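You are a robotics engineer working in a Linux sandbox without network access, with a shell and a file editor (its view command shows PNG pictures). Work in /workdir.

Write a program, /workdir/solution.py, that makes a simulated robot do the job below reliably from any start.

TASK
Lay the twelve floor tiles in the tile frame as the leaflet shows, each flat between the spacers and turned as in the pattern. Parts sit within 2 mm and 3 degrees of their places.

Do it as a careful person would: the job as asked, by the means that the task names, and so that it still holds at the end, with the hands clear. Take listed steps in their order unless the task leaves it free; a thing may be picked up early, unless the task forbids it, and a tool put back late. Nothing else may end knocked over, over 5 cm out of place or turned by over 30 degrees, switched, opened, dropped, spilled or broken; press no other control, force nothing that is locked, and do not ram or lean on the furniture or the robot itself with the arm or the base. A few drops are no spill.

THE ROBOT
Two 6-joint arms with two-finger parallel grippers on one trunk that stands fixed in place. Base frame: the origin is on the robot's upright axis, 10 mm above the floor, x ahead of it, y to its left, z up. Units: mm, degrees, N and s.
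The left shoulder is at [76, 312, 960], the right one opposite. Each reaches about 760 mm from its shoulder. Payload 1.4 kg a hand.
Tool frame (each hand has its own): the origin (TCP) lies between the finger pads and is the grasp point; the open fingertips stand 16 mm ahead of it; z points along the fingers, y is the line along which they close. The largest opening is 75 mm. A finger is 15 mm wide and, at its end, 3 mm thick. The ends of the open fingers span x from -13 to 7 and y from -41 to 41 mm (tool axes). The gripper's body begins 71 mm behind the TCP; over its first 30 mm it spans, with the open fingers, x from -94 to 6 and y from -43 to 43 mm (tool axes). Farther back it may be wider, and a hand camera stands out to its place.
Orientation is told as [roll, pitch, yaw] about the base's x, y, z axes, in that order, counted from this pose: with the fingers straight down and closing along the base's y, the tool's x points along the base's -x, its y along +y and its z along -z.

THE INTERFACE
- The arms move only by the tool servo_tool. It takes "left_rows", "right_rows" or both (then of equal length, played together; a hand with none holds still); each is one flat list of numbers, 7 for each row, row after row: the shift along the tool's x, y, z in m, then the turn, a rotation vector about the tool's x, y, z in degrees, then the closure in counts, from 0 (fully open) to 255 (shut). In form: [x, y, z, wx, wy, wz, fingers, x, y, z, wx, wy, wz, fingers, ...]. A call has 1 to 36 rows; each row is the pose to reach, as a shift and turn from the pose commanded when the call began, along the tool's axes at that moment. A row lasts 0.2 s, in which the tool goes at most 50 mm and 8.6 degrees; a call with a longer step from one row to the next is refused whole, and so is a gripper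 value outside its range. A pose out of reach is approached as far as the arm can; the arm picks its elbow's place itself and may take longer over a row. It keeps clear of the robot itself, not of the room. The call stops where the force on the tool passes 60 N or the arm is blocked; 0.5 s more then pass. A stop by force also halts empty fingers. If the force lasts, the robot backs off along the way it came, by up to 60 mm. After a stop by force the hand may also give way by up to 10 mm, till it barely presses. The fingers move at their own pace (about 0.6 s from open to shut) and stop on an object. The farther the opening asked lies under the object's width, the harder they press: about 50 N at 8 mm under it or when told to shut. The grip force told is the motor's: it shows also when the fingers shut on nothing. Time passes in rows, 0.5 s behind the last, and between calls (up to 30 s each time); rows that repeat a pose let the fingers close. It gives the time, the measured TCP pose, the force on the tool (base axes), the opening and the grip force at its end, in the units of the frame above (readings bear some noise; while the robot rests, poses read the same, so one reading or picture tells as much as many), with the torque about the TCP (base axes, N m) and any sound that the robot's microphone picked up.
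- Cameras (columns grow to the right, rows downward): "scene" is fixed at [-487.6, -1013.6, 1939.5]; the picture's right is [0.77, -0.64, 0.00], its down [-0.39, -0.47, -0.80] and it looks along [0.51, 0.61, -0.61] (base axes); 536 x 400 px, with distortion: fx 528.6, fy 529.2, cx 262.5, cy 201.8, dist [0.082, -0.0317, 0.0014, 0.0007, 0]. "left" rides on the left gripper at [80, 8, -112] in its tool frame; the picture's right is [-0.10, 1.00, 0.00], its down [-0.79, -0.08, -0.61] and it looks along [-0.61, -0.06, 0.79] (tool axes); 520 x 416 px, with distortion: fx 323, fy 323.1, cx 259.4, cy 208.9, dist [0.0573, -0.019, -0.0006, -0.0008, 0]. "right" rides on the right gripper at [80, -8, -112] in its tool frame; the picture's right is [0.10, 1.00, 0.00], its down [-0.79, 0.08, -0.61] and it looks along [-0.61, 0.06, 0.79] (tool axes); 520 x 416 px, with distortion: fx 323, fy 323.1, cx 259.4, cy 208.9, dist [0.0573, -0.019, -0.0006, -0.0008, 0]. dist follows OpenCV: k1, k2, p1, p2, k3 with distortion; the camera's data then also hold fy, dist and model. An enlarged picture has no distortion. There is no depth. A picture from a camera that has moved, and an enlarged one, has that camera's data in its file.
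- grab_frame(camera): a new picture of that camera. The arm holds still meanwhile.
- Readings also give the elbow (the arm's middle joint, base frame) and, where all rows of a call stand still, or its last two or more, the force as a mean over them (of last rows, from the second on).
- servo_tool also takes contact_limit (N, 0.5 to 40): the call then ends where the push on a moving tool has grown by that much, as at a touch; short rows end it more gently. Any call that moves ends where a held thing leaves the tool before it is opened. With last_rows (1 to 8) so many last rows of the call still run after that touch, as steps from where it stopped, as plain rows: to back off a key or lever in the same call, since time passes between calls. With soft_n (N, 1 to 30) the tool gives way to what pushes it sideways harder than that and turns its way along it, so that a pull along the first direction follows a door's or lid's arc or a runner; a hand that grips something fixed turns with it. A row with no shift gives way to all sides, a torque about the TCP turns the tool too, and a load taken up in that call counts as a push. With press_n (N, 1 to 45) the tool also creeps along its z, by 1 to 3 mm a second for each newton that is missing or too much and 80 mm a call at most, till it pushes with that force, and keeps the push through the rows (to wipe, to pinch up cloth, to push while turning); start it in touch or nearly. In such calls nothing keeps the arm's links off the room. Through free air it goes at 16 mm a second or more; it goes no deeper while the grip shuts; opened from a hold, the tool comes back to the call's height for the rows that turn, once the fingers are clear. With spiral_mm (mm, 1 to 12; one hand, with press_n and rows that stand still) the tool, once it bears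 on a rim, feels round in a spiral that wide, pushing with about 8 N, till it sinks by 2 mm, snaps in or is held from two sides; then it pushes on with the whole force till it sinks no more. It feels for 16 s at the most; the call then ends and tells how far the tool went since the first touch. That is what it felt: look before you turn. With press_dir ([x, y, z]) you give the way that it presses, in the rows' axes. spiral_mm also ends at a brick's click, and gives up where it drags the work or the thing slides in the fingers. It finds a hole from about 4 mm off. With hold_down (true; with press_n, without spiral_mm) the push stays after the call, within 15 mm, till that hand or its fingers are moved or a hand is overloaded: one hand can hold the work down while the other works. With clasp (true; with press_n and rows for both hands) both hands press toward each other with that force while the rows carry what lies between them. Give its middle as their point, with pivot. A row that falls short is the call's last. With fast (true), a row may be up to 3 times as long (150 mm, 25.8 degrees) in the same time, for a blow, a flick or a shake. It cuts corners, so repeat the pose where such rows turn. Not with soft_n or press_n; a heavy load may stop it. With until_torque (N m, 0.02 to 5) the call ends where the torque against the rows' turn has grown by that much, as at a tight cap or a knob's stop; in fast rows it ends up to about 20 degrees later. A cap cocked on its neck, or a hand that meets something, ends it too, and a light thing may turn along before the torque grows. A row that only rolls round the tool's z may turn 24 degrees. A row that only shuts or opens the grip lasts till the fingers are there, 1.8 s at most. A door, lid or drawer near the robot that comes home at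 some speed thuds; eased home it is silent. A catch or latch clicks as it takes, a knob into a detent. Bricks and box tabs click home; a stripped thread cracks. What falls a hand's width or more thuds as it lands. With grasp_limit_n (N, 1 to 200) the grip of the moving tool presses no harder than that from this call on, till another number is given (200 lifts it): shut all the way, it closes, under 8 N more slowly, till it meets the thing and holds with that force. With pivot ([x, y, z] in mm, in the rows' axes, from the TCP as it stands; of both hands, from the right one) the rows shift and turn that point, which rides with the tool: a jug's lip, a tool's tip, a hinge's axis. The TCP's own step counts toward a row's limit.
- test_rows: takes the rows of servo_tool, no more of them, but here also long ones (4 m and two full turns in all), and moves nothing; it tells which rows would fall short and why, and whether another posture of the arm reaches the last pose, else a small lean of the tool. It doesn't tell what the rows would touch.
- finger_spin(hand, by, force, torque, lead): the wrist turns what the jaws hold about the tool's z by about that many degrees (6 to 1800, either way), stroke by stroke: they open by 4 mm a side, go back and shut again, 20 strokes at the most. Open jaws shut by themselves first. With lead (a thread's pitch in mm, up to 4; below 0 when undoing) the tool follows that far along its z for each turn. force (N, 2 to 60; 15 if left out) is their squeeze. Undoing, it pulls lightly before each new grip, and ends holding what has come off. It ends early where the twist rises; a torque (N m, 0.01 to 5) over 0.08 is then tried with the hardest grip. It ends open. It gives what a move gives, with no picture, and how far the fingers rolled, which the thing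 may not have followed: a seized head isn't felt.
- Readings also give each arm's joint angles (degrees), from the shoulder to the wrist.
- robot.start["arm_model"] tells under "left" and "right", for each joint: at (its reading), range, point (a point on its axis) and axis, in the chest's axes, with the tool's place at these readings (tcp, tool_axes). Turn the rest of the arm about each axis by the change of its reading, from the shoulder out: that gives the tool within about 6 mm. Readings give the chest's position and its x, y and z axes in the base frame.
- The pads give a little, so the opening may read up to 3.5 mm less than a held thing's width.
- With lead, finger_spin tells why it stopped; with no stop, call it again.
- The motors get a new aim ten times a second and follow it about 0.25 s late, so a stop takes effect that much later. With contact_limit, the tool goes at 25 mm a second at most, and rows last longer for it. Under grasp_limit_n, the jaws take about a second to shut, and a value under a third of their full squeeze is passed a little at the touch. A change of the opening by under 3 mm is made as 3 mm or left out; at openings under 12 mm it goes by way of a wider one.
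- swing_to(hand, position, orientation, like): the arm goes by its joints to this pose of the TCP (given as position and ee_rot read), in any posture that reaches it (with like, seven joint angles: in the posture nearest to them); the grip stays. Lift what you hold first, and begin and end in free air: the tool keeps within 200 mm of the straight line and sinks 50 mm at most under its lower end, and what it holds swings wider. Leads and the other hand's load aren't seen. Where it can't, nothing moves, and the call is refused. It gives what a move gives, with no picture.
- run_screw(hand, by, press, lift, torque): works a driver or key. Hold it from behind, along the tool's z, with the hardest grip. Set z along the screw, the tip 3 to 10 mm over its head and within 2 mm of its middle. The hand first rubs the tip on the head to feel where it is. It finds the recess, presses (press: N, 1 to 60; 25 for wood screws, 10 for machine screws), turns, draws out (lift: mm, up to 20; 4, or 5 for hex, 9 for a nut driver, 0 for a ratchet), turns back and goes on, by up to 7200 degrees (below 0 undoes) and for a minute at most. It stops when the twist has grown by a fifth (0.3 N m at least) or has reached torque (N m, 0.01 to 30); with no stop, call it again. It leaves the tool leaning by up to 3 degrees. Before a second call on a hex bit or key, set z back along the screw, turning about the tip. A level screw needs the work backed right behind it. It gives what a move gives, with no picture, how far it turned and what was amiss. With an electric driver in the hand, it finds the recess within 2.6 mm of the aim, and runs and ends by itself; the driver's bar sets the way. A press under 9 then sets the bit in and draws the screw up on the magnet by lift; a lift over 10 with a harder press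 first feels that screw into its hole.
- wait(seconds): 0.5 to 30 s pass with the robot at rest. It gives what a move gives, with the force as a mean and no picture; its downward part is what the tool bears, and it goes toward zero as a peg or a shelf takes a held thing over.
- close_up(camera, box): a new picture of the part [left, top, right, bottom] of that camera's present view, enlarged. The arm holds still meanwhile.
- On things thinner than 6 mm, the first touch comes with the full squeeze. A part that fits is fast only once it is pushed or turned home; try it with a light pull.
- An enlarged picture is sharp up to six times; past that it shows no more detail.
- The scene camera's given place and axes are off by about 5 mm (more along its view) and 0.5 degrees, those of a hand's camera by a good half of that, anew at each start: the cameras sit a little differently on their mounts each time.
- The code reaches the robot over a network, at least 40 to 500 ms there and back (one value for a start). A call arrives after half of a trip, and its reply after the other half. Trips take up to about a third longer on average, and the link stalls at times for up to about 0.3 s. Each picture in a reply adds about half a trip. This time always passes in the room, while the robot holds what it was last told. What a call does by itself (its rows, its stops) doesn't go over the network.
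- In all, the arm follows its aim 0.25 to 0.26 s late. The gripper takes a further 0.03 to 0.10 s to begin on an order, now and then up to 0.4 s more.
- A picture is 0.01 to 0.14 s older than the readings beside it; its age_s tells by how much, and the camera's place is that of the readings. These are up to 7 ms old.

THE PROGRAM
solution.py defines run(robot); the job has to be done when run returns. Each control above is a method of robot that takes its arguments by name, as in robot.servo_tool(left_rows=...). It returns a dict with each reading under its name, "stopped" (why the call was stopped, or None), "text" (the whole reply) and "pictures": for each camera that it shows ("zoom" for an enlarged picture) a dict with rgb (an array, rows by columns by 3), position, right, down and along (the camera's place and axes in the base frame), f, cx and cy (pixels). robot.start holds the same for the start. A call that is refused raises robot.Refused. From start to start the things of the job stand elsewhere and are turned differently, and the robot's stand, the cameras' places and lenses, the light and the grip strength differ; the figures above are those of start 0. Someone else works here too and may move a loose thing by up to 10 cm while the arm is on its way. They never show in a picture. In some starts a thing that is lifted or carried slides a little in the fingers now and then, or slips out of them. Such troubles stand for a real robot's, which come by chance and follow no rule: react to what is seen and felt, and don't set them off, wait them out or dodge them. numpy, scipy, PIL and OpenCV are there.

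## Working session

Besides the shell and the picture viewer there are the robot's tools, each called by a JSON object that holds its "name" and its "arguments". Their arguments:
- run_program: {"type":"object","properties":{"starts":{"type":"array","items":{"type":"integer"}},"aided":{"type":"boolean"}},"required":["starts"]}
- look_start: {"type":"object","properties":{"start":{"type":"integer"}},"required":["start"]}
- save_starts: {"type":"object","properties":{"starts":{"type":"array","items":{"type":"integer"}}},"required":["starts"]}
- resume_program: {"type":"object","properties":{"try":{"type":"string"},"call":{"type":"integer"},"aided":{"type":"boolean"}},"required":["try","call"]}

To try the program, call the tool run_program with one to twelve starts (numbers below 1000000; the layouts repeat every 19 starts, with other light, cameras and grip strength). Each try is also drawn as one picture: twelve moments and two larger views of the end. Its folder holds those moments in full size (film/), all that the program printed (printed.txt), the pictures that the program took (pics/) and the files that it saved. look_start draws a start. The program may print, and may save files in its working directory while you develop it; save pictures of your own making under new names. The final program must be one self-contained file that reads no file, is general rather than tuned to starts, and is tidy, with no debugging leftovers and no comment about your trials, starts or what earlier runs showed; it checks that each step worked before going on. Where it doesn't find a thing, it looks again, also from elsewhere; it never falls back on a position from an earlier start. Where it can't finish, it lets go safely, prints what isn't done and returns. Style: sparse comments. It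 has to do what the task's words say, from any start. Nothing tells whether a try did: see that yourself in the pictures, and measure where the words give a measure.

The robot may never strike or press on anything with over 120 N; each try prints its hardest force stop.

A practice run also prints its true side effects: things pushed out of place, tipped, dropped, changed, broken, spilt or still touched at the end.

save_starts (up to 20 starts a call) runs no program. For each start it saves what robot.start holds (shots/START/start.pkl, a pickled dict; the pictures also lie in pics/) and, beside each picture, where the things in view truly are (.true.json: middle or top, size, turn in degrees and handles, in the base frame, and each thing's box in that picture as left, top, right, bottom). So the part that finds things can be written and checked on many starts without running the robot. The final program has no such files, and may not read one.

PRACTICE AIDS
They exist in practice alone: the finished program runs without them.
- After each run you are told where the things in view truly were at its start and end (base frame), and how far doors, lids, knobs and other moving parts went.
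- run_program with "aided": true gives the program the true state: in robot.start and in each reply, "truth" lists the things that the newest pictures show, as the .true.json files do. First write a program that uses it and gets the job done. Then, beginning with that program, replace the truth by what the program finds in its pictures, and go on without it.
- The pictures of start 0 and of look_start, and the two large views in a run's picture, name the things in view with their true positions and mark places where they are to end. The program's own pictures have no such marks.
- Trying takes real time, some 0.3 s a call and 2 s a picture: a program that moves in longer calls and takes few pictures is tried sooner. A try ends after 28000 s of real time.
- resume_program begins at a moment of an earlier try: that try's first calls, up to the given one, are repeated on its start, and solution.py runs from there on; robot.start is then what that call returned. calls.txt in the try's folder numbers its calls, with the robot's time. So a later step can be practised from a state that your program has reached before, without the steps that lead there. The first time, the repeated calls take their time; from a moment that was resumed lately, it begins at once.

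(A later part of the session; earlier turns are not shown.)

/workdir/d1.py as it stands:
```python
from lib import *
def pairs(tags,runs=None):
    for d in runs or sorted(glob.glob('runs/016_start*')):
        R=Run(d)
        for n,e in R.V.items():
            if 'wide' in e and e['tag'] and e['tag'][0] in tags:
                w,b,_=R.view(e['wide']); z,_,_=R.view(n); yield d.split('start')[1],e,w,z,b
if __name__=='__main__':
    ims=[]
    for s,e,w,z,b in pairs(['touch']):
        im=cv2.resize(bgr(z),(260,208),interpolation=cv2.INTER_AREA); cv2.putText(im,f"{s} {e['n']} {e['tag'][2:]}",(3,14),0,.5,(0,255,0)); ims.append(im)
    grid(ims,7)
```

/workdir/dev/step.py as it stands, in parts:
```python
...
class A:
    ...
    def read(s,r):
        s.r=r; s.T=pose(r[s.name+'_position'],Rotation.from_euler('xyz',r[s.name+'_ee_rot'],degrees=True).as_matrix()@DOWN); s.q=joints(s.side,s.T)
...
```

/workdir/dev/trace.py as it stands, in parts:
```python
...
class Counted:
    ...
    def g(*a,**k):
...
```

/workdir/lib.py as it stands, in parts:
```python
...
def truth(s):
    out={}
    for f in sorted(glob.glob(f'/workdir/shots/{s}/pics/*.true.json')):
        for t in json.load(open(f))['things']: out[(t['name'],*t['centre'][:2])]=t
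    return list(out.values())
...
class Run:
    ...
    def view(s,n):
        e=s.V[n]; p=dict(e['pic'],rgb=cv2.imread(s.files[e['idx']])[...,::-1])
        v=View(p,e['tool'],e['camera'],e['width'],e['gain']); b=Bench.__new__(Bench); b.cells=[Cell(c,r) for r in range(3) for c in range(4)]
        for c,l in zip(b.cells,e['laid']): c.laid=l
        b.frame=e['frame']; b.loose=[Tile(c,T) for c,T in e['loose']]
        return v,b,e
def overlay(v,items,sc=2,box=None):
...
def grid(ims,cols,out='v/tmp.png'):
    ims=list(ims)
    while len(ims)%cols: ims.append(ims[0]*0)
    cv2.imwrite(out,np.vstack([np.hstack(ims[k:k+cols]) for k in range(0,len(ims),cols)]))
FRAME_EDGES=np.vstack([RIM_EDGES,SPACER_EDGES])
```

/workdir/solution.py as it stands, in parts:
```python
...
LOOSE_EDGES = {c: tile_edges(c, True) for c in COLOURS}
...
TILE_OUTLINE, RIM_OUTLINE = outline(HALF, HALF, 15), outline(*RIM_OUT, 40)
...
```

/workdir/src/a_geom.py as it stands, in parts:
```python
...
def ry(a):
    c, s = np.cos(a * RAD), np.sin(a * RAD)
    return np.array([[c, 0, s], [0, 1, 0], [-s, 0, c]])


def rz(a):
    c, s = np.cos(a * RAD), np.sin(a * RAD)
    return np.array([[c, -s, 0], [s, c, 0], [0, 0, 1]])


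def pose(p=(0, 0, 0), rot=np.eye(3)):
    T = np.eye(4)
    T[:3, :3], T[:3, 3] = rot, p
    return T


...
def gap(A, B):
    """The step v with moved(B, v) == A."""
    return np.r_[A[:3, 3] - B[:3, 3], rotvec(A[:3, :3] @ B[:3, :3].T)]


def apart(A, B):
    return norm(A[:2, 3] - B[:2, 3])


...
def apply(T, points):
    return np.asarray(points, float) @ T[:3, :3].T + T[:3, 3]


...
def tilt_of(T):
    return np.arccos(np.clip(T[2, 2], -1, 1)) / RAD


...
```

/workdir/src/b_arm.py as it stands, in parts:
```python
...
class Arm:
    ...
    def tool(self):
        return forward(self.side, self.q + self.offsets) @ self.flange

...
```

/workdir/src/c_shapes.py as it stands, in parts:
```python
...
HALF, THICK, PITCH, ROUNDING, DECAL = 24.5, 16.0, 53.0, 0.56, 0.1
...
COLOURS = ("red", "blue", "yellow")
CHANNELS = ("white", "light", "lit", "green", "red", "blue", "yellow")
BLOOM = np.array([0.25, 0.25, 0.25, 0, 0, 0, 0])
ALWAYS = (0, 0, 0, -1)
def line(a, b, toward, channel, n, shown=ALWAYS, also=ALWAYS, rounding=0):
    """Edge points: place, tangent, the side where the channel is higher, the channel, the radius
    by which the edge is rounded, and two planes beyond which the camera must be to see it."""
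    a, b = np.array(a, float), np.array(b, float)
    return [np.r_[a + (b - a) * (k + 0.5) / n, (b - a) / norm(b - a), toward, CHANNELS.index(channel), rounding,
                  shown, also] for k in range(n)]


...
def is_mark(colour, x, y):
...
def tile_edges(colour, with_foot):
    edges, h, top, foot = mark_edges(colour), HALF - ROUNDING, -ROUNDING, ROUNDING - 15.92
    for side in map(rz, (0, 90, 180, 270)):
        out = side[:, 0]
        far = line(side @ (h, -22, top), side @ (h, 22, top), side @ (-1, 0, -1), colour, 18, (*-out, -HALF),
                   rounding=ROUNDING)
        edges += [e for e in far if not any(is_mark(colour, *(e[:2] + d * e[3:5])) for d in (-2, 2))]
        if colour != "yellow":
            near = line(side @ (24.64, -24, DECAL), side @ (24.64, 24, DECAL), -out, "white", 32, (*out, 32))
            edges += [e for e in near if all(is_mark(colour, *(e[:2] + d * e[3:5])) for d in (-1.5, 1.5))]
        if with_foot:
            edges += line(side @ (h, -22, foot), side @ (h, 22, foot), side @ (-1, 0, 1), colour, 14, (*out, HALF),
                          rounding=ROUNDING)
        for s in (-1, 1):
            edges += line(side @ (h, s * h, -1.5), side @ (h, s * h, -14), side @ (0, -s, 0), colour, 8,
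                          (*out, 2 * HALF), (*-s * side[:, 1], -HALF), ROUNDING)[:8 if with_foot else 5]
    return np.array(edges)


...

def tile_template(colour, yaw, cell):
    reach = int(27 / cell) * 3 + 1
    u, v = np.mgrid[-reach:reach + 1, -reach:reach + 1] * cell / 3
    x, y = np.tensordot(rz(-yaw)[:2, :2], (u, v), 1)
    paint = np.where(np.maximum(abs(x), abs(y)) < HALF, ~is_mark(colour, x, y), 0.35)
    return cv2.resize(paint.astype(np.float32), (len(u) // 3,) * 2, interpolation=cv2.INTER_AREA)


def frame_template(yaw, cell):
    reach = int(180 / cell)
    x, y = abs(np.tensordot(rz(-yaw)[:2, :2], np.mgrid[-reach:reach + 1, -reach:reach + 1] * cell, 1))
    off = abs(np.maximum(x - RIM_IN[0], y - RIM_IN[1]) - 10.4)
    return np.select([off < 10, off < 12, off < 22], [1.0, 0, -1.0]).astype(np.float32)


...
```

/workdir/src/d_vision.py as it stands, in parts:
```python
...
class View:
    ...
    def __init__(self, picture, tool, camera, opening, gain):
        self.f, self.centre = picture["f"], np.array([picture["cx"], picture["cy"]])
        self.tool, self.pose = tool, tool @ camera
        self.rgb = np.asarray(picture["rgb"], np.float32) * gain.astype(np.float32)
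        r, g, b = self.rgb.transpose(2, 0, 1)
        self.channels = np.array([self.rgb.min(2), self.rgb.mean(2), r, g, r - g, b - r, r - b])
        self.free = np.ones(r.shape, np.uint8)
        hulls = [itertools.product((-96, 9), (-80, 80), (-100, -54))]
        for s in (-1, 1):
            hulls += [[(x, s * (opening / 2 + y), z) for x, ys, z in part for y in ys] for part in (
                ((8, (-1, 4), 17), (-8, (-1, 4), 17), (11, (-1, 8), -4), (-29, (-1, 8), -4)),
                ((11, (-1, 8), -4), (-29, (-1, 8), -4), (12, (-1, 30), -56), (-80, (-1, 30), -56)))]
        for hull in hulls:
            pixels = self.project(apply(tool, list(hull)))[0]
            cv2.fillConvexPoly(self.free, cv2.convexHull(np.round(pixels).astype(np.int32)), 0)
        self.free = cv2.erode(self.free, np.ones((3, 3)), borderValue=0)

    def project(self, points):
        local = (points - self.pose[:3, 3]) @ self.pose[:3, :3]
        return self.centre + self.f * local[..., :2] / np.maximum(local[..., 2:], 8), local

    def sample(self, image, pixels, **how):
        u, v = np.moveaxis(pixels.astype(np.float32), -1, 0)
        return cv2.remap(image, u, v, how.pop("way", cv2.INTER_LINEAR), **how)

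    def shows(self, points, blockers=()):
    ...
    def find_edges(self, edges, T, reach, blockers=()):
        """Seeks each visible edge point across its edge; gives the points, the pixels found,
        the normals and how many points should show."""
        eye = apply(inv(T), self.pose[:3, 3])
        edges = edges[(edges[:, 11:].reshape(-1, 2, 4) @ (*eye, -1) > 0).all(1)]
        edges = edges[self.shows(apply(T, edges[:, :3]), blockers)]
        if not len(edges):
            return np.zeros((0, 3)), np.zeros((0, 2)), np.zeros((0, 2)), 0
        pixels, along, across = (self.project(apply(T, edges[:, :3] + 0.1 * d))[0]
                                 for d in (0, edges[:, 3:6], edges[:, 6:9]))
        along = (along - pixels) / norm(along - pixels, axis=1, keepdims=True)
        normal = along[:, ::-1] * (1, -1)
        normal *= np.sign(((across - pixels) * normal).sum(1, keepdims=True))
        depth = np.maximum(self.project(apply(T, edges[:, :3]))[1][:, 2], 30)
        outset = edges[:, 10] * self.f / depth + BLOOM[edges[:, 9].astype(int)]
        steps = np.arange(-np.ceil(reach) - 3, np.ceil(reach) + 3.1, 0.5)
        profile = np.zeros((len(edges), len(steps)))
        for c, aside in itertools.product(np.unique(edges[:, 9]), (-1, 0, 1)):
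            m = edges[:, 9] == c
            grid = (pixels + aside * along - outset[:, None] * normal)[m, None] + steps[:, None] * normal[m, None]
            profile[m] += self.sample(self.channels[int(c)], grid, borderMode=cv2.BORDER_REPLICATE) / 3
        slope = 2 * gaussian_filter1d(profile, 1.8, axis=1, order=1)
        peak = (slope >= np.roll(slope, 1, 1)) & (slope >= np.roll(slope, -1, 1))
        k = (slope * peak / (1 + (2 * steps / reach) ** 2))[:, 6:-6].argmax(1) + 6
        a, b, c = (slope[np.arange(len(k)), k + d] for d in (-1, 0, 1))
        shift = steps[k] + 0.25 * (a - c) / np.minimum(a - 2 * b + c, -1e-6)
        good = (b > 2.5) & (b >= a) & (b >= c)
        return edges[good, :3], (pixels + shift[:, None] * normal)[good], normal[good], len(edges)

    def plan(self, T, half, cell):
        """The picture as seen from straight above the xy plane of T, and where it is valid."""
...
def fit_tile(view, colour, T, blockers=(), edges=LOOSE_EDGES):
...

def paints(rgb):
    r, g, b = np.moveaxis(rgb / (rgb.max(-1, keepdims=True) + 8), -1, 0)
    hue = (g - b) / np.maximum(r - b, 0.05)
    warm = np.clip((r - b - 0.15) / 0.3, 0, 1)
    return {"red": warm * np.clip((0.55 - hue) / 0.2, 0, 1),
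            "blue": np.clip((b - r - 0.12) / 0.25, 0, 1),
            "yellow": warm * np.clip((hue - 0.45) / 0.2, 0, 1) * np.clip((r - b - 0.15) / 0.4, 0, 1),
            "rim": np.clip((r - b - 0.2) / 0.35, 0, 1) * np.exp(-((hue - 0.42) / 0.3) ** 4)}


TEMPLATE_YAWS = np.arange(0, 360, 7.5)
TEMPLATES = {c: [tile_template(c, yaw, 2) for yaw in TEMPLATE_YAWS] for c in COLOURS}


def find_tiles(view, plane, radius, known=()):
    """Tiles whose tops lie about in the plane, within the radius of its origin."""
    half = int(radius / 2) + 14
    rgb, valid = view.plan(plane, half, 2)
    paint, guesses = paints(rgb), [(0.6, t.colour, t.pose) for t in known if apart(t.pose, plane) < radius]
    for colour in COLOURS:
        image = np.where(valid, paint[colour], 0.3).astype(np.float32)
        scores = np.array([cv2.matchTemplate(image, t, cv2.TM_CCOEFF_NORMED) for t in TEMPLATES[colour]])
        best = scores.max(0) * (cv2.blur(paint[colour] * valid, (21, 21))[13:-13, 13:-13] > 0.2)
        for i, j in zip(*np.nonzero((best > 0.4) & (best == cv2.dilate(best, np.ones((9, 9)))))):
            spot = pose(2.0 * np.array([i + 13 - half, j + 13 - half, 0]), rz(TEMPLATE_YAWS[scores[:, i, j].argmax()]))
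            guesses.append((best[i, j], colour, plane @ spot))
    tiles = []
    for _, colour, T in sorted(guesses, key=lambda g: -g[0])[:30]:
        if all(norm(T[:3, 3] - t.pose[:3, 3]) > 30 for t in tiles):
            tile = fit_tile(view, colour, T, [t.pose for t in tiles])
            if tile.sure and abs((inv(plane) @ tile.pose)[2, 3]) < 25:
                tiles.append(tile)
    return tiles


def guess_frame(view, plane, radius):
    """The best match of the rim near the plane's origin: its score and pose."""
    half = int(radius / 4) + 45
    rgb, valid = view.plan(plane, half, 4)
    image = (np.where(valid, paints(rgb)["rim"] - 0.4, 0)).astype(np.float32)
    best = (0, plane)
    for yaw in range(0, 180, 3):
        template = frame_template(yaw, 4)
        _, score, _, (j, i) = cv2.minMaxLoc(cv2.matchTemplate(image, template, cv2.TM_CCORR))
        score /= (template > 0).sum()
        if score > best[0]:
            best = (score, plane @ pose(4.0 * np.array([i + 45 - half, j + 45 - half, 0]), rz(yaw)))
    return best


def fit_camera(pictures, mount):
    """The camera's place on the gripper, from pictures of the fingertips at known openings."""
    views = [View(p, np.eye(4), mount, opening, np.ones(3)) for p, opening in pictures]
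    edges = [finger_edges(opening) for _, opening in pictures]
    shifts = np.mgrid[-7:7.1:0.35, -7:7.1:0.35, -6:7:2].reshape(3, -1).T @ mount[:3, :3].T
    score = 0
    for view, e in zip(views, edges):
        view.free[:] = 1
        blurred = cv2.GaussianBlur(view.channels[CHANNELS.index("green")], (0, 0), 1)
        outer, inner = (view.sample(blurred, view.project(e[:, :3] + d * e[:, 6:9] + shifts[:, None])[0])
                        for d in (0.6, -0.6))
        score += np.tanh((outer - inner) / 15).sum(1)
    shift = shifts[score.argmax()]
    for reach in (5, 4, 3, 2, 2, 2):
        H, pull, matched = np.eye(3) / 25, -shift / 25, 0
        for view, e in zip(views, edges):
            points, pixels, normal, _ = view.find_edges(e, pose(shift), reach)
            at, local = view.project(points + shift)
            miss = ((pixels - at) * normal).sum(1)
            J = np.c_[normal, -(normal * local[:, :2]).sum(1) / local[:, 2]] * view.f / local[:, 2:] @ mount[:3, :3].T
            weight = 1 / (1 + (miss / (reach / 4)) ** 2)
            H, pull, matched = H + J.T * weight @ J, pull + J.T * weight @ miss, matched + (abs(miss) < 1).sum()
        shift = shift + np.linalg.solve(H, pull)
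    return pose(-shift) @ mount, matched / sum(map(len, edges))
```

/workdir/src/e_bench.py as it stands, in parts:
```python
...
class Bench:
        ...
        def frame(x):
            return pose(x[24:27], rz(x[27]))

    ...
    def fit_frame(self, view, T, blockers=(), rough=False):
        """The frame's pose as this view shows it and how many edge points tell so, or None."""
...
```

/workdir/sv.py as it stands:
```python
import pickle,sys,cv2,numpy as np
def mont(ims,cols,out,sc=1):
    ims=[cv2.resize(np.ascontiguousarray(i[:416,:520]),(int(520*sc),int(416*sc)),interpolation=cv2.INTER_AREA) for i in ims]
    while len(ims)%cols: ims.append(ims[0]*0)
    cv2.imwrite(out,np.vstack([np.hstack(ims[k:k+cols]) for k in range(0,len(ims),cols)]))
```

View /workdir/start0/pics/000_scene.png

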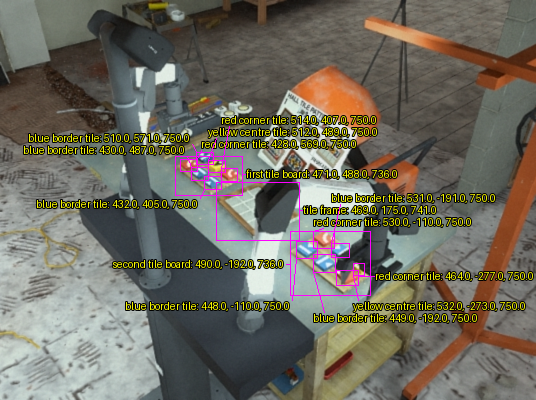

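```bash
cd /workdir && cat dev/collect.py d3.py; ls runs/016_start0; ls runs/013_start0; ls shots | tr '\n' ' '
```

```text
def both(arm,T,tag):
    N['tag']=tag; v=arm.look(); arm.enlarge(v,T); N['tag']=None; return v
_rr=Job.reach_round
def rr(s,arm,tile,hand,room):
    both(arm,tile.pose,('over',tile.colour)); _rr(s,arm,tile,hand,room); both(arm,tile.pose,('round',tile.colour))
Job.reach_round=rr
def work(s):
    b=s.bench; rng=np.random.default_rng(int(s.arms[0].q[0]*1000)%9973)
    for arm in s.arms: s.calibrate_camera(arm)
    s.find_frame()
    for arm in s.arms[::-1]: s.calibrate_arm(arm)
    N['tag']=('survey',)
    for place in TILE_SEARCH[:8]:
        point=(*place,s.rim_level()+7); arm,view=s.look_at(point,340)
        if arm: b.sight_tiles(view,pose(point),230)
    N['tag']=None
    sign=1 if b.frame[0,1]>0 else -1
    spots={c:b.frame@pose((x,y*sign,15)) for c,(x,y) in zip(rng.permutation(COLOURS),((-53,-26.5),(0,26.5),(53,-26.5)))}
    leans=list(rng.permutation([0,22,33]))
    for rnd in range(2):
        for i,c in enumerate(COLOURS):
          for attempt in range(2):
            try:
                s.free_hands()
                want=[leans[i],{0:38,22:8,33:16}[leans[i]]][rnd]; opts=[]
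                there=[(T,holds(s.arms,T)) for T in (spots[c]@pose(rot=rz(y)) for y in range(0,360,30))]
                for t in b.loose:
                    if t.colour!=c or (rnd and not b.on_frame(t)): continue
                    for h,cost in holds(s.arms,t.pose).items():
                        if b.finger_room(t,h[1])<9: continue
                        opts+=[(abs(h[2]-want)+2*rng.random()+.3*abs(wrap(yaw_of(T)-yaw_of(b.frame),90))/10,t,h,T) for T,hs in there if h in hs]
                if not opts: break
                _,t,h,T=min(opts,key=lambda o:o[0]); arm=h[0]
                if not s.pick(t,h): continue
                tag=(c,h[1],h[2])
                both(arm,arm.tool@s.held.pose,('lifted',*tag))
                s.visit(arm,raised(T,29)@inv(s.held.pose))
                v=both(arm,arm.tool@s.held.pose,('high',*tag)); rel_=inv(b.frame)@T
                with contextlib.suppress(FrameLost): T=b.sight_frame(arm,v,[v.tool@s.held.pose])@rel_
                A=raised(T,6)@inv(s.held.pose); arm.go(A,pace=6); arm.settle(A,HOVER_LIMITS*.7)
                both(arm,arm.tool@s.held.pose,('low',*tag))
                arm.sink(9); arm.sink(4); arm.sink(3)
                both(arm,arm.tool@s.held.pose,('touch',*tag))
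                P=arm.tool@s.held.pose; arm.grip(56)
                both(arm,P,('open',*tag))
                b.loose.append(Tile(c,P)); s.let_go(arm,56)
                for sw in (0,40):
                    V=arm.viewpoint(P[:3,3],235,sw)
                    if V is not None: s.visit(arm,V); both(arm,P,('inspect',*tag))
                break
            except Setback as e: say('!!',e)
Job.work=work
from d1 import *
import collections
S=collections.defaultdict(list)
for s,e,w,z,b in pairs(['open','touch','inspect']):
    c=e['tag'][1]; t=fit_tile(z,c,e['at']); lean=e['tag'][3]
    bl=[t.pose]+[k.pose for k in b.loose if b.on_frame(k)]
    F,m=b.fit_frame(w,b.frame,bl)
    if F is None: print('noframe',s,e['n'],e['tag']); continue
    key=e['tag'][0]+('' if e['tag'][0]=='inspect' else ' hi' if lean>25 else ' lo')
    for name,v,E in (('zoom foot',z,LOOSE_EDGES),('zoom laid',z,LAID_EDGES),('wide foot',w,LOOSE_EDGES),('wide laid',w,LAID_EDGES)):
        t=fit_tile(v,c,e['at'],edges=E); r=inv(F)@t.pose; S[key,name].append((r[2,3]-15,tilt_of(r),t.share))
        if name=='zoom foot' and (abs(r[2,3]-15)>.6 or t.share<.8): print(s,e['n'],e['tag'],np.array(S[key,name][-1]))
for k in sorted(S):
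    a=np.array(S[k]); print(k,len(a),'z %.2f+-%.2f max %.2f tilt med %.2f max %.2f share min %.2f'%(a[:,0].mean(),a[:,0].std(),abs(a[:,0]).max(),np.median(a[:,1]),a[:,1].max(),a[:,2].min()))
calls.txt
film
film.png
log.pkl
printed.txt
solution.py
trace.txt
calls.txt
film.png
log.pkl
printed.txt
solution.py
trace.txt
0 1 10 11 12 13 14 15 16 17 18 2 3 4 5 6 7 8 9 
```

```bash
cd /workdir && python3 -c "
from lib import *
for t in truth(0): print({k:v for k,v in t.items() if k!='box'})
" | cut -c1-220
cat > d4.py <<'EOF'
from lib import *
import collections
miss=[];tot=0
for d in sorted(glob.glob('runs/016_start*')):
    R=Run(d); s=int(d.split('start')[1]); TT=[t for t in truth(s) if t['name'].endswith('tile')]
    n_=0;m_=0
    for n,e in R.V.items():
        if e['tag'] and e['tag'][0]=='survey':
            v,b,_=R.view(n)
            # plane origin: where the view centre ray meets the plane
            z=b.frame[2,3]+7; ray=v.tool[:3,:3]@ry(-24)[:,2]; o=v.pose[:3,3]+ray*(z-v.pose[2,3])/ray[2]
            t0=time.time(); found=find_tiles(v,pose(o),230); dt=time.time()-t0
            for t in TT:
                c=t['name'].split()[0]; T=pose((*t['centre'][:2],z))
                if abs(T[:2,3]-o[:2]).max()<215 and v.shows(apply(T,1.2*TILE_OUTLINE)).mean()>.95:
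                    f=[k for k in found if apart(k.pose,T)<18]; n_+=1
                    if not f or f[0].colour!=c: m_+=1; miss.append((s,n,c,T)); print(s,n,c,T[:2,3],[k.colour for k in f],'dist',round(norm(T[:3,3]-v.pose[:3,3])))
                    elif tilt_of(f[0].pose)>5 or abs(f[0].pose[2,3]-z)>6: print(s,n,c,'off',f[0].pose[2,3]-z,tilt_of(f[0].pose),f[0].share)
            for k in found:
                if all(norm(k.pose[:2,3]-t['centre'][:2])>18 for t in TT): print(s,n,'extra',k.colour,k.pose[:3,3],k.share)
    print(s,len(TT),'seen',n_,'missed',m_,'dt',round(dt,2))
pickle.dump(miss,open('v/miss.pkl','wb'))
EOF
python3 d4.py
```

```text
{'name': 'tile frame', 'centre': [469.0, 175.0, 741.0], 'size': [252.0, 199.0, 21.0], 'yaw': -96.0, 'tilt': 0, 'foot_top_z': [730.0, 751.0]}
{'name': 'red corner tile', 'centre': [530.0, -110.0, 750.0], 'size': [49.0, 49.0, 16.0], 'yaw': -1.0, 'tilt': 0, 'foot_top_z': [742.0, 758.0]}
{'name': 'blue border tile', 'centre': [430.0, 487.0, 750.0], 'size': [49.0, 49.0, 16.0], 'yaw': -89.0, 'tilt': 0, 'foot_top_z': [742.0, 758.0]}
{'name': 'blue border tile', 'centre': [531.0, -191.0, 750.0], 'size': [49.0, 49.0, 16.0], 'yaw': -177.0, 'tilt': 0, 'foot_top_z': [742.0, 758.0]}
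{'name': 'red corner tile', 'centre': [428.0, 569.0, 750.0], 'size': [49.0, 49.0, 16.0], 'yaw': 0.0, 'tilt': 0, 'foot_top_z': [742.0, 758.0]}
{'name': 'blue border tile', 'centre': [432.0, 405.0, 750.0], 'size': [49.0, 49.0, 16.0], 'yaw': -88.0, 'tilt': 0, 'foot_top_z': [742.0, 758.0]}
{'name': 'yellow centre tile', 'centre': [532.0, -273.0, 750.0], 'size': [49.0, 49.0, 16.0], 'yaw': -1.0, 'tilt': 0, 'foot_top_z': [742.0, 758.0]}
{'name': 'yellow centre tile', 'centre': [512.0, 489.0, 750.0], 'size': [49.0, 49.0, 16.0], 'yaw': 1.0, 'tilt': 0, 'foot_top_z': [742.0, 758.0]}
{'name': 'blue border tile', 'centre': [448.0, -110.0, 750.0], 'size': [49.0, 49.0, 16.0], 'yaw': 93.0, 'tilt': 0, 'foot_top_z': [742.0, 758.0]}
{'name': 'red corner tile', 'centre': [464.0, -277.0, 750.0], 'size': [49.0, 49.0, 16.0], 'yaw': 168.0, 'tilt': 0, 'foot_top_z': [742.0, 758.0]}
{'name': 'blue border tile', 'centre': [510.0, 571.0, 750.0], 'size': [49.0, 49.0, 16.0], 'yaw': -178.0, 'tilt': 0, 'foot_top_z': [742.0, 758.0]}
{'name': 'blue border tile', 'centre': [449.0, -192.0, 750.0], 'size': [49.0, 49.0, 16.0], 'yaw': -1.0, 'tilt': 0, 'foot_top_z': [742.0, 758.0]}
{'name': 'red corner tile', 'centre': [514.0, 407.0, 750.0], 'size': [49.0, 49.0, 16.0], 'yaw': 1.0, 'tilt': 0, 'foot_top_z': [742.0, 758.0]}
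{'name': 'first tile board', 'centre': [471.0, 488.0, 736.0], 'size': [240.0, 160.0, 12.0], 'yaw': -89.0, 'tilt': 0, 'foot_top_z': [730.0, 742.0]}
{'name': 'second tile board', 'centre': [490.0, -192.0, 736.0], 'size': [240.0, 160.0, 12.0], 'yaw': -89.0, 'tilt': 0, 'foot_top_z': [730.0, 742.0]}
0 57 extra blue [733.92 234.49 759.98] 0.7340053542883542
0 65 yellow off 6.137818777068674 2.2032067375318958 0.8782339744297181
0 67 yellow [ 532.00 -273.00] [] dist 322
0 12 seen 21 missed 1 dt 0.52
11 58 yellow off -5.106692992653393 5.603036606537482 0.8838653027029841
11 60 yellow off 6.07592712209987 2.350647390891602 0.8610841935638831
11 64 yellow [ 470.00 -368.00] [] dist 380
11 66 blue off -9.515496179219895 0.6423412309957112 0.9906886263363538
11 66 yellow [ 470.00 -368.00] [] dist 353
11 12 seen 20 missed 2 dt 0.86
13 53 blue [387.00 496.00] [] dist 321
13 53 red [383.00 578.00] [] dist 341
13 53 yellow [458.00 507.00] [] dist 344
13 53 red [473.00 418.00] [] dist 348
13 53 extra yellow [442.67 523.72 766.14] 0.9990085112764189
13 53 extra blue [372.68 511.92 765.53] 0.9808481900811337
13 53 extra red [461.47 435.57 761.54] 0.9985013491993164
13 53 extra red [366.82 594.10 766.48] 0.9825527616655846
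13 53 extra blue [378.51 429.85 764.57] 0.9689493803308253
13 53 extra blue [449.25 600.40 764.83] 0.999419306731803
13 55 extra blue [454.70 599.00 767.94] 0.9963963531469959
13 63 extra yellow [ 573.68 -185.27  773.20] 0.956825835443684
13 67 yellow off 7.126787816410683 4.353825606450628 0.8522486300145374
13 12 seen 16 missed 4 dt 0.7
17 53 blue off -6.705323954168193 2.3943695753289305 0.9933072740784082
17 59 red off -9.877298659036455 3.0943197806612144 0.9535273515434481
17 65 yellow [ 445.00 -415.00] [] dist 347
17 65 extra yellow [ 431.14 -428.15  766.90] 0.771460348691336
17 12 seen 18 missed 1 dt 0.87
3 54 yellow off -6.910799853774961 2.3464526299170734 0.916286575230624
3 54 red off -9.288892668579933 1.0278664836922962 0.9847460575150406
3 56 blue off -6.510069857873077 1.219261279399916 0.9137170846611787
3 56 yellow off -12.154599186597693 2.1400901050727823 0.9323245572211784
3 58 yellow off -7.4393789866011275 0.1515020820841269 0.8403439468354117
3 60 red off -9.000782556699505 2.331973684616275 0.992444009974145
3 64 blue off -7.924163061009608 3.3408566247940343 0.9007727421072277
3 66 blue off -6.128497934526536 0.5137794540549754 0.9972448841986246
3 12 seen 22 missed 0 dt 0.75
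4 12 seen 14 missed 0 dt 0.66
6 94 yellow off -6.467848524744227 3.5653819038008896 0.8554583706478942
6 12 seen 17 missed 0 dt 0.7
```

```bash
cd /workdir && cat > d5.py <<'EOF'
from lib import *
ims=[]
for s,n,p in [(0,67,(532,-273)),(0,65,(532,-273)),(11,64,(470,-368)),(11,66,(470,-368)),(17,65,(431,-428)),(3,58,None),(13,67,None),(6,94,None)]:
    R=Run(f'016_start{s}'); v,b,e=R.view(n); z=b.frame[2,3]+7
    if p is None:
        ray=v.tool[:3,:3]@ry(-24)[:,2]; o=v.pose[:3,3]+ray*(z-v.pose[2,3])/ray[2]
        p=[t for t in find_tiles(v,pose(o),230) if t.colour=='yellow'][0].pose[:2,3]
    plane=pose((*p,z)); half=30
    rgb,valid=v.plan(plane,half,2); P=paints(rgb)['yellow']
    image=np.where(valid,P,.3).astype(np.float32)
    sc=np.array([cv2.matchTemplate(image,t,cv2.TM_CCOEFF_NORMED) for t in TEMPLATES['yellow']]); k,i,j=np.unravel_index(sc.argmax(),sc.shape)
    T=plane@pose(2.0*np.array([i+13-half,j+13-half,0]),rz(TEMPLATE_YAWS[k])); t=fit_tile(v,'yellow',T)
    print(s,n,sc.max(),TEMPLATE_YAWS[k],t.share,t.matched,gap(t.pose,T),rgb[half,half])
    c=v.project(T[:3,3])[0].astype(int); box=(max(c[0]-40,0),max(c[1]-40,0)); box=(*box,box[0]+80,box[1]+80)
    a=overlay(v,[(LOOSE_EDGES['yellow'],t.pose,[])],4,box); a0=overlay(v,[],4,box)
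    ims+=[cv2.resize(a0,(260,260)),cv2.resize(a,(260,260)),cv2.cvtColor(cv2.resize((P*255).astype(np.uint8),(260,260)),cv2.COLOR_GRAY2BGR)]
grid(ims,6)
EOF
python3 d5.py
```

```text
0 67 0.50509346 292.5 0.0755390627089411 7.251750020058346 [ 0.66 -1.57  4.18 -0.10 -0.49 -7.61] [125.35 107.79  93.09]
0 65 0.5720855 0.0 0.8790878542406959 103.73236680040212 [ 5.29  4.07  6.11  0.51 -2.15 -1.62] [107.13  91.36  74.42]
11 64 0.71519905 30.0 0.2980211218697225 23.54366862770808 [ 1.85  2.02  0.05 -1.67  0.81 11.49] [86.13 77.13 71.08]
11 66 0.48812148 45.0 0.2973007654574404 35.08149032397797 [ -1.46   0.80   5.38   2.11  -1.11 -13.68] [95.21 82.90 73.12]
17 65 0.5730823 7.5 0.7708671056341223 90.96231846482644 [ -5.55   5.63  -0.87   0.52  -2.41 -17.06] [79.97 71.34 69.44]
3 58 0.8951541 0.0 0.8404701688496358 99.17547992425702 [ 2.01 -2.00 -7.45 -0.11  0.10  0.43] [61.16 54.06 53.10]
13 67 0.5800251 7.5 0.8119580727857162 99.05888487985737 [-8.81 -3.48  2.17  1.21  2.14  0.13] [83.52 70.90 69.00]
6 94 0.88342655 352.5 0.8556041453824519 100.96128915512932 [ 1.26 -1.62 -5.60 -2.86 -0.80  0.83] [65.44 58.30 59.67]
```

View /workdir/v/tmp.png

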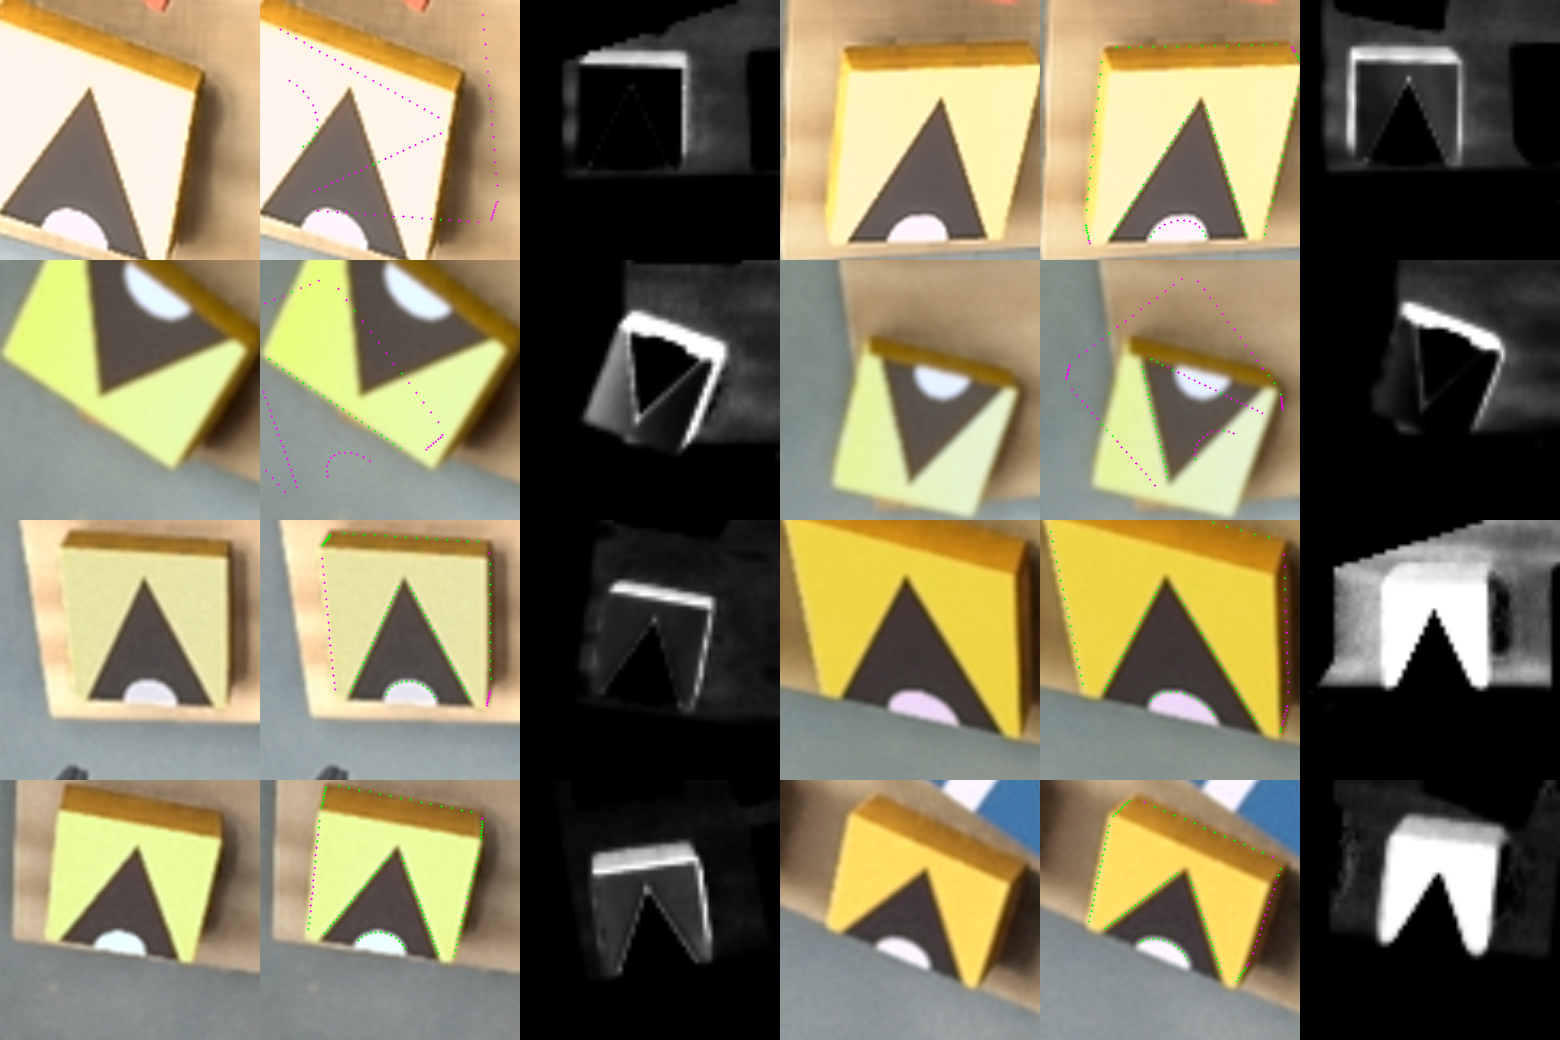

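```bash
cd /workdir && cp -r src src_bak1 && python3 - <<'EOF'
import re
p='src/c_shapes.py'; s=open(p).read()
s=s.replace('''CHANNELS = ("white", "light", "lit", "green", "red", "blue", "yellow")
BLOOM = np.array([0.25, 0.25, 0.25, 0, 0, 0, 0])''','''CHANNELS = {"white": lambda c: c.min(-1), "light": lambda c: c.mean(-1), "lit": lambda c: c[..., 0],
            "green": lambda c: c[..., 1], "red": lambda c: c @ (1, -1, 0), "blue": lambda c: c @ (-1, 0, 1),
            "yellow": lambda c: c @ (1, 0, -1),
            "same": lambda c: -norm((c - c[:, -3:].mean(1, keepdims=True)) @ (np.eye(3) - LUMA), axis=-1)}
LUMA = 0.2
BLOOM = np.array([0.25, 0.25, 0.25, 0, 0, 0, 0, 0])''')
s=s.replace("CHANNELS.index(channel)","list(CHANNELS).index(channel)")
s=s.replace('''side @ (-1, 0, -1), colour, 18''','''side @ (-1, 0, -1), "same", 18''')
old=s[s.index("def tile_template"):s.index("def frame_template")]
s=s.replace(old,'''def tile_template(colour, yaw):
    """A tile's top in 2 mm cells: its extent, and its brightness with mean 0 and norm 1."""
    x, y = np.tensordot(rz(-yaw)[:2, :2], np.mgrid[-49:50, -49:50] * 2 / 3, 1)
    bright = is_mark(colour, x, y)
    if colour == "yellow":
        bright = ~bright | (np.hypot(x - HALF, y) < 8.4)
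    extent, bright = (cv2.resize(a.astype(np.float32), (33, 33), interpolation=cv2.INTER_AREA)
                      for a in (np.maximum(abs(x), abs(y)) < HALF - 2, bright))
    pattern = bright - np.average(bright, weights=extent)
    return extent, extent * pattern / np.sqrt((extent * pattern ** 2).sum())


''')
open(p,'w').write(s)
p='src/d_vision.py'; s=open(p).read()
s=s.replace('''        r, g, b = self.rgb.transpose(2, 0, 1)
        self.channels = np.array([self.rgb.min(2), self.rgb.mean(2), r, g, r - g, b - r, r - b])
        self.free = np.ones(r.shape, np.uint8)''','''        self.free = np.ones(self.rgb.shape[:2], np.uint8)''')
old=s[s.index("        profile = np.zeros((len(edges)"):s.index("        slope = 2 * gauss")]
s=s.replace(old,'''        grid = pixels[:, None] + (steps - outset[:, None])[..., None] * normal[:, None]
        colours = sum(self.sample(self.rgb, grid + aside * along[:, None], borderMode=cv2.BORDER_REPLICATE)
                      for aside in (-1, 0, 1)) / 3
        profile = np.zeros(grid.shape[:2])
        for c, channel in enumerate(CHANNELS.values()):
            profile[edges[:, 9] == c] = channel(colours[edges[:, 9] == c])
''')
old=s[s.index("def paints"):s.index("def guess_frame")]
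s=s.replace(old,'''TEMPLATE_YAWS = np.arange(0, 360, 7.5)
TEMPLATES = {c: [tile_template(c, yaw) for yaw in TEMPLATE_YAWS] for c in COLOURS}


def guess_tiles(view, plane, radius):
    """Places near the plane's origin that look like a tile's top, as (score, colour, pose)."""
    half = int(radius / 2) + 16
    rgb, valid = view.plan(plane, half, 2)
    valid, guesses = valid.astype(np.float32), []
    for colour in COLOURS:
        image, scores = CHANNELS["lit" if colour == "yellow" else "white"](rgb) * valid, []
        for extent, pattern in TEMPLATES[colour]:
            area, total, squares, match, bias = (cv2.matchTemplate(a, b, cv2.TM_CCORR) for a, b in (
                (valid, extent), (image, extent), (image ** 2, extent), (image, pattern), (valid, pattern)))
            mean = total / np.maximum(area, 1)
            scores.append((match - mean * bias) / np.sqrt(np.maximum(squares - mean * total, 0) + 2e4))
        scores = np.array(scores)
        best = scores.max(0)
        for i, j in zip(*np.nonzero((best > 0.45) & (best == cv2.dilate(best, np.ones((7, 7)))))):
            spot = pose(2.0 * np.array([i + 16 - half, j + 16 - half, 0]), rz(TEMPLATE_YAWS[scores[:, i, j].argmax()]))
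            guesses.append((best[i, j], colour, plane @ spot))
    return guesses


def find_tiles(view, plane, radius, known=()):
    """Tiles whose tops lie about in the plane, within the radius of its origin."""
    guesses = guess_tiles(view, plane, radius) + [(0.7, t.colour, t.pose) for t in known if apart(t.pose, plane) < radius]
    tiles = []
    for _, colour, T in sorted(guesses, key=lambda g: -g[0])[:30]:
        if all(norm(T[:3, 3] - t.pose[:3, 3]) > 30 for t in tiles):
            tile = fit_tile(view, colour, T, [t.pose for t in tiles])
            if tile.sure and abs((inv(plane) @ tile.pose)[2, 3]) < 25:
                tiles.append(tile)
    return tiles


''')
s=s.replace('''    image = (np.where(valid, paints(rgb)["rim"] - 0.4, 0)).astype(np.float32)''','''    r, g, b = np.moveaxis(rgb / (rgb.max(-1, keepdims=True) + 8), -1, 0)
    hue = (g - b) / np.maximum(r - b, 0.05)
    brown = np.clip((r - b - 0.2) / 0.35, 0, 1) * np.exp(-((hue - 0.42) / 0.3) ** 4)
    image = np.where(valid, brown - 0.4, 0).astype(np.float32)''')
s=s.replace('view.channels[CHANNELS.index("green")]','view.rgb[..., 1]')
open(p,'w').write(s)
EOF
cat > d4.py <<'EOF'
from lib import *
true_,false_=[],[]
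for d in sorted(glob.glob('runs/016_start*')):
    R=Run(d); s=int(d.split('start')[1]); TT=[t for t in truth(s) if t['name'].endswith('tile')]
    for n,e in R.V.items():
        if e['tag'] and e['tag'][0]=='survey':
            v,b,_=R.view(n)
            z=b.frame[2,3]+7; ray=v.tool[:3,:3]@ry(-24)[:,2]; o=v.pose[:3,3]+ray*(z-v.pose[2,3])/ray[2]
            t0=time.time(); G=sorted(guess_tiles(v,pose(o),230),key=lambda g:-g[0]); dt=time.time()-t0
            for t in TT:
                c=t['name'].split()[0]; T=pose((*t['centre'][:2],z))
                if abs(T[:2,3]-o[:2]).max()<205 and v.shows(apply(T,1.3*TILE_OUTLINE)).mean()>.95:
                    f=[k for k in G if apart(k[2],T)<28]
                    if not f or f[0][1]!=c: print(s,n,c,T[:2,3],[k[:2] for k in f[:3]])
                    f=[k for k in f if k[1]==c]
                    if f: k=fit_tile(v,c,f[0][2]); true_.append((f[0][0],k.share,k.matched)); k.share<.8 and print(s,n,c,np.array(true_[-1]))
            F=[k for k in G if all(norm(k[2][:2,3]-t['centre'][:2])>40 for t in TT)]
            for f in F[:4]:
                k=fit_tile(v,f[1],f[2]); false_.append((f[0],k.share,k.matched)); k.share>.55 and print('  false',s,n,f[1],f[2][:2,3],np.array(false_[-1]),tilt_of(k.pose))
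    print(s,'dt',round(dt,2),len(G))
print(np.percentile(true_,[0,5,25,50],axis=0)); print(np.percentile(false_,[50,95,100],axis=0))
EOF
python3 d4.py
```

```text
  false 0 57 blue [725.99 248.41] [ 0.69  0.63 96.25] 20.914795044103695
0 dt 0.52 136
  false 11 68 blue [ 723.01 -176.39] [ 0.67  0.66 47.21] 4.471644784525549
11 dt 0.48 213
13 dt 0.49 184
17 dt 0.49 201
3 dt 0.48 194
  false 4 85 red [780.91  -0.87] [ 0.80  0.61 72.61] 5.442640342375159
4 dt 0.51 136
6 dt 0.51 206
[[  0.93   0.84  92.65]
 [  0.94   0.90 103.49]
 [  0.96   0.97 117.47]
 [  0.96   0.99 130.21]]
[[ 0.72  0.31 36.16]
 [ 0.81  0.46 58.49]
 [ 0.88  0.66 96.25]]
```

```bash
cd /workdir && sed -i 's/best > 0.45/best > 0.6/; s/key=lambda g: -g\[0\])\[:30\]/key=lambda g: -g[0])[:40]/' src/d_vision.py && for L in 0.1 0.2 0.28; do sed -i "s/^LUMA = .*/LUMA = $L/" src/c_shapes.py; echo L=$L; python3 d3.py | grep -v "foot'\|^[0-9]"; done
```

```text
L=0.1
noframe 6 150 ('touch', 'red', 1, 28)
noframe 6 153 ('open', 'red', 1, 28)
noframe 6 163 ('inspect', 'red', 1, 28)
('inspect', 'wide laid') 83 z -0.68+-0.81 max 2.91 tilt med 0.60 max 3.08 share min 0.92
('inspect', 'zoom laid') 83 z -0.90+-3.12 max 28.24 tilt med 0.59 max 11.94 share min 0.40
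('open hi', 'wide laid') 15 z 0.08+-0.15 max 0.32 tilt med 0.25 max 1.24 share min 0.83
('open hi', 'zoom laid') 15 z 0.25+-0.20 max 0.50 tilt med 0.17 max 1.02 share min 0.89
('open lo', 'wide laid') 26 z -0.04+-0.24 max 0.56 tilt med 0.23 max 0.92 share min 0.95
('open lo', 'zoom laid') 26 z 0.12+-0.17 max 0.40 tilt med 0.26 max 0.63 share min 0.92
('touch hi', 'wide laid') 15 z 0.36+-0.20 max 0.75 tilt med 0.86 max 1.40 share min 0.81
('touch hi', 'zoom laid') 15 z 0.55+-0.16 max 0.79 tilt med 0.73 max 1.21 share min 0.88
('touch lo', 'wide laid') 26 z 0.23+-0.41 max 1.32 tilt med 0.75 max 2.10 share min 0.96
('touch lo', 'zoom laid') 26 z 0.45+-0.25 max 1.09 tilt med 0.63 max 1.88 share min 0.95
L=0.2
noframe 6 150 ('touch', 'red', 1, 28)
noframe 6 153 ('open', 'red', 1, 28)
noframe 6 163 ('inspect', 'red', 1, 28)
('inspect', 'wide laid') 83 z -0.64+-0.77 max 2.92 tilt med 0.49 max 3.12 share min 0.93
('inspect', 'zoom laid') 83 z -0.80+-2.71 max 24.53 tilt med 0.54 max 13.01 share min 0.40
('open hi', 'wide laid') 15 z 0.07+-0.15 max 0.35 tilt med 0.23 max 1.04 share min 0.82
('open hi', 'zoom laid') 15 z 0.25+-0.18 max 0.51 tilt med 0.16 max 0.89 share min 0.88
('open lo', 'wide laid') 26 z -0.06+-0.26 max 0.64 tilt med 0.26 max 0.72 share min 0.96
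('open lo', 'zoom laid') 26 z 0.11+-0.16 max 0.37 tilt med 0.25 max 0.50 share min 0.94
('touch hi', 'wide laid') 15 z 0.37+-0.20 max 0.76 tilt med 0.83 max 1.40 share min 0.80
('touch hi', 'zoom laid') 15 z 0.55+-0.16 max 0.80 tilt med 0.79 max 1.22 share min 0.88
('touch lo', 'wide laid') 26 z 0.24+-0.39 max 1.31 tilt med 0.78 max 2.09 share min 0.96
('touch lo', 'zoom laid') 26 z 0.46+-0.25 max 1.11 tilt med 0.63 max 1.90 share min 0.96
L=0.28
noframe 6 150 ('touch', 'red', 1, 28)
noframe 6 153 ('open', 'red', 1, 28)
noframe 6 163 ('inspect', 'red', 1, 28)
('inspect', 'wide laid') 83 z -0.65+-1.00 max 6.53 tilt med 0.50 max 8.69 share min 0.90
('inspect', 'zoom laid') 83 z -0.42+-0.71 max 3.31 tilt med 0.44 max 5.25 share min 0.85
('open hi', 'wide laid') 15 z 0.04+-0.18 max 0.39 tilt med 0.30 max 0.80 share min 0.82
('open hi', 'zoom laid') 15 z 0.22+-0.17 max 0.51 tilt med 0.15 max 0.68 share min 0.89
('open lo', 'wide laid') 26 z -0.07+-0.30 max 0.92 tilt med 0.27 max 0.85 share min 0.96
('open lo', 'zoom laid') 26 z 0.11+-0.17 max 0.37 tilt med 0.21 max 0.51 share min 0.96
('touch hi', 'wide laid') 15 z 0.38+-0.21 max 0.76 tilt med 0.85 max 1.40 share min 0.80
('touch hi', 'zoom laid') 15 z 0.55+-0.16 max 0.80 tilt med 0.79 max 1.67 share min 0.88
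('touch lo', 'wide laid') 26 z 0.25+-0.39 max 1.31 tilt med 0.80 max 2.06 share min 0.96
('touch lo', 'zoom laid') 26 z 0.47+-0.24 max 1.13 tilt med 0.65 max 1.95 share min 0.96
```

```bash
cd /workdir && sed -i "s/^LUMA = .*/LUMA = 0.2/" src/c_shapes.py && cat > d6.py <<'EOF'
from lib import *
R=Run('016_start6'); ims=[]
for n in (149,162):
    v,b,e=R.view(n); at=R.V[n+1]['at']
    for rough in (False,True):
        F,m=b.fit_frame(v,b.frame,[at],rough); print(n,rough,m,F is not None and gap(F,b.frame))
    ims.append(overlay(v,[(FRAME_EDGES,b.frame if F is None else F,[at])],1))
grid(ims,2)
EOF
python3 d6.py
```

```text
149 False 0 False
149 True 0 False
162 False 0 False
162 True 181.30118014217655 [-1.76  4.47  1.50  0.98 -0.43  0.23]
```

View /workdir/v/tmp.png

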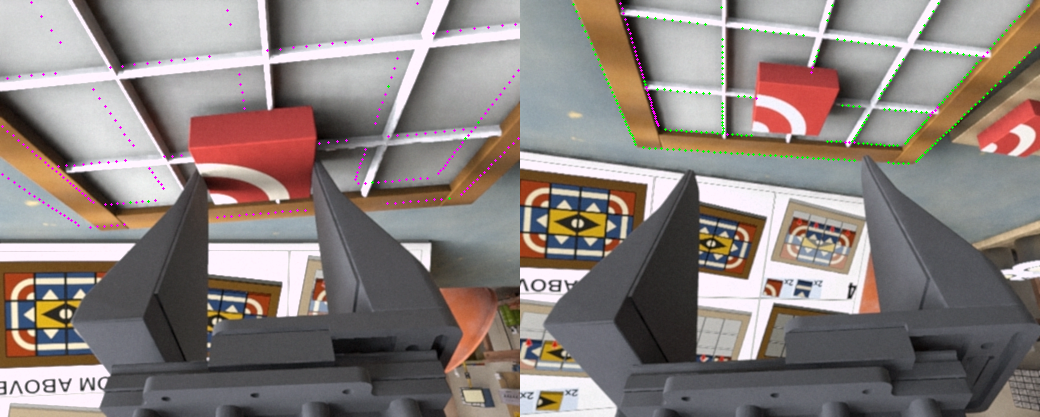

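```bash
cd /workdir && awk '{n=substr($0,2,4)+0} n>=20&&n<=165' runs/016_start6/trace.txt | grep -v settle | tr -s ' ' | cut -c1-170 | grep -v sight_tiles
```

```text
[ 27] -> fit_camera [ 0.66 -0.72 0.46] 0.81
[ 37] -> fit_camera [-0.88 0.10 0.25] 0.76
[ 44] -> fit_camera [-1.11 -0.00 1.08] 0.58
[ 52] -> fit_camera [-0.98 0.13 0.40] 0.93
[ 52] find_frame 
[ 57] -> catch_frame (None, <[608.00 56.00 760.00] y3.0 t0.0>)
[ 59] -> catch_frame (None, <[572.00 56.00 760.00] y3.0 t0.0>)
[ 61] -> catch_frame (None, <[608.00 56.00 760.00] y3.0 t0.0>)
[ 63] -> catch_frame (<[587.38 38.37 771.75] y91.5 t3.7>, <[592.00 36.00 760.00] y93.0 t0.0>)
[ 68] -> catch_frame (<[561.71 54.17 766.48] y93.0 t1.7>, <[573.21 60.10 751.59] y90.0 t0.0>)
[ 68] learn right False [ 13.64 0.15 -10.80 -0.79 1.47 -1.81]
[ 71] -> catch_frame (<[563.05 39.77 757.14] y89.0 t0.5>, <[563.19 40.13 755.22] y90.0 t0.0>)
[ 71] learn right False [ 0.37 -0.52 -2.73 0.43 0.18 -0.08]
[ 74] -> catch_frame (<[558.52 41.58 756.33] y89.1 t1.2>, <[558.95 43.66 754.72] y87.0 t0.0>)
[ 74] learn right False [ 5.54 0.10 -1.05 -1.05 0.61 -0.14]
[ 77] -> catch_frame (<[560.15 38.61 752.75] y89.3 t0.1>, <[557.54 37.98 754.12] y90.0 t0.0>)
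[ 82] -> catch_frame (<[565.34 32.31 768.96] y90.4 t2.8>, <[569.21 29.97 754.33] y90.0 t0.0>)
[ 82] learn left False [ 6.03 11.52 -11.00 -1.13 2.54 -0.95]
[ 85] -> catch_frame (<[561.38 37.60 756.00] y89.7 t0.7>, <[559.60 37.89 754.59] y90.0 t0.0>)
[ 88] -> catch_frame (<[566.38 47.96 758.26] y89.7 t2.9>, <[568.72 44.45 754.87] y90.0 t0.0>)
[ 88] learn left False [ 1.47 -11.76 -1.65 0.20 2.86 -0.40]
[ 90] -> catch_frame (<[553.30 41.03 756.09] y90.1 t0.9>, <[553.49 41.24 754.18] y90.0 t0.0>)
[ 90] learn left False [ 5.62 1.31 -1.38 -0.47 0.72 -0.22]
[ 108] pick red<[518.87 432.54 765.59] y-66.3 t1.0> 0.96/120 (L, 1, 28)
[ 126] -> pick True w=48.4 f=50.3 calls=18
[ 146] sink 9 [-0.32 0.29 -1.38]
[ 147] sink 4 [0.23 0.28 0.18]
[ 148] sink 3 [0.09 0.00 0.10]
[ 163] pick blue<[ 458.37 -361.89 761.27] y-109.2 t2.0> 0.97/151 (R, 2, 22)
```

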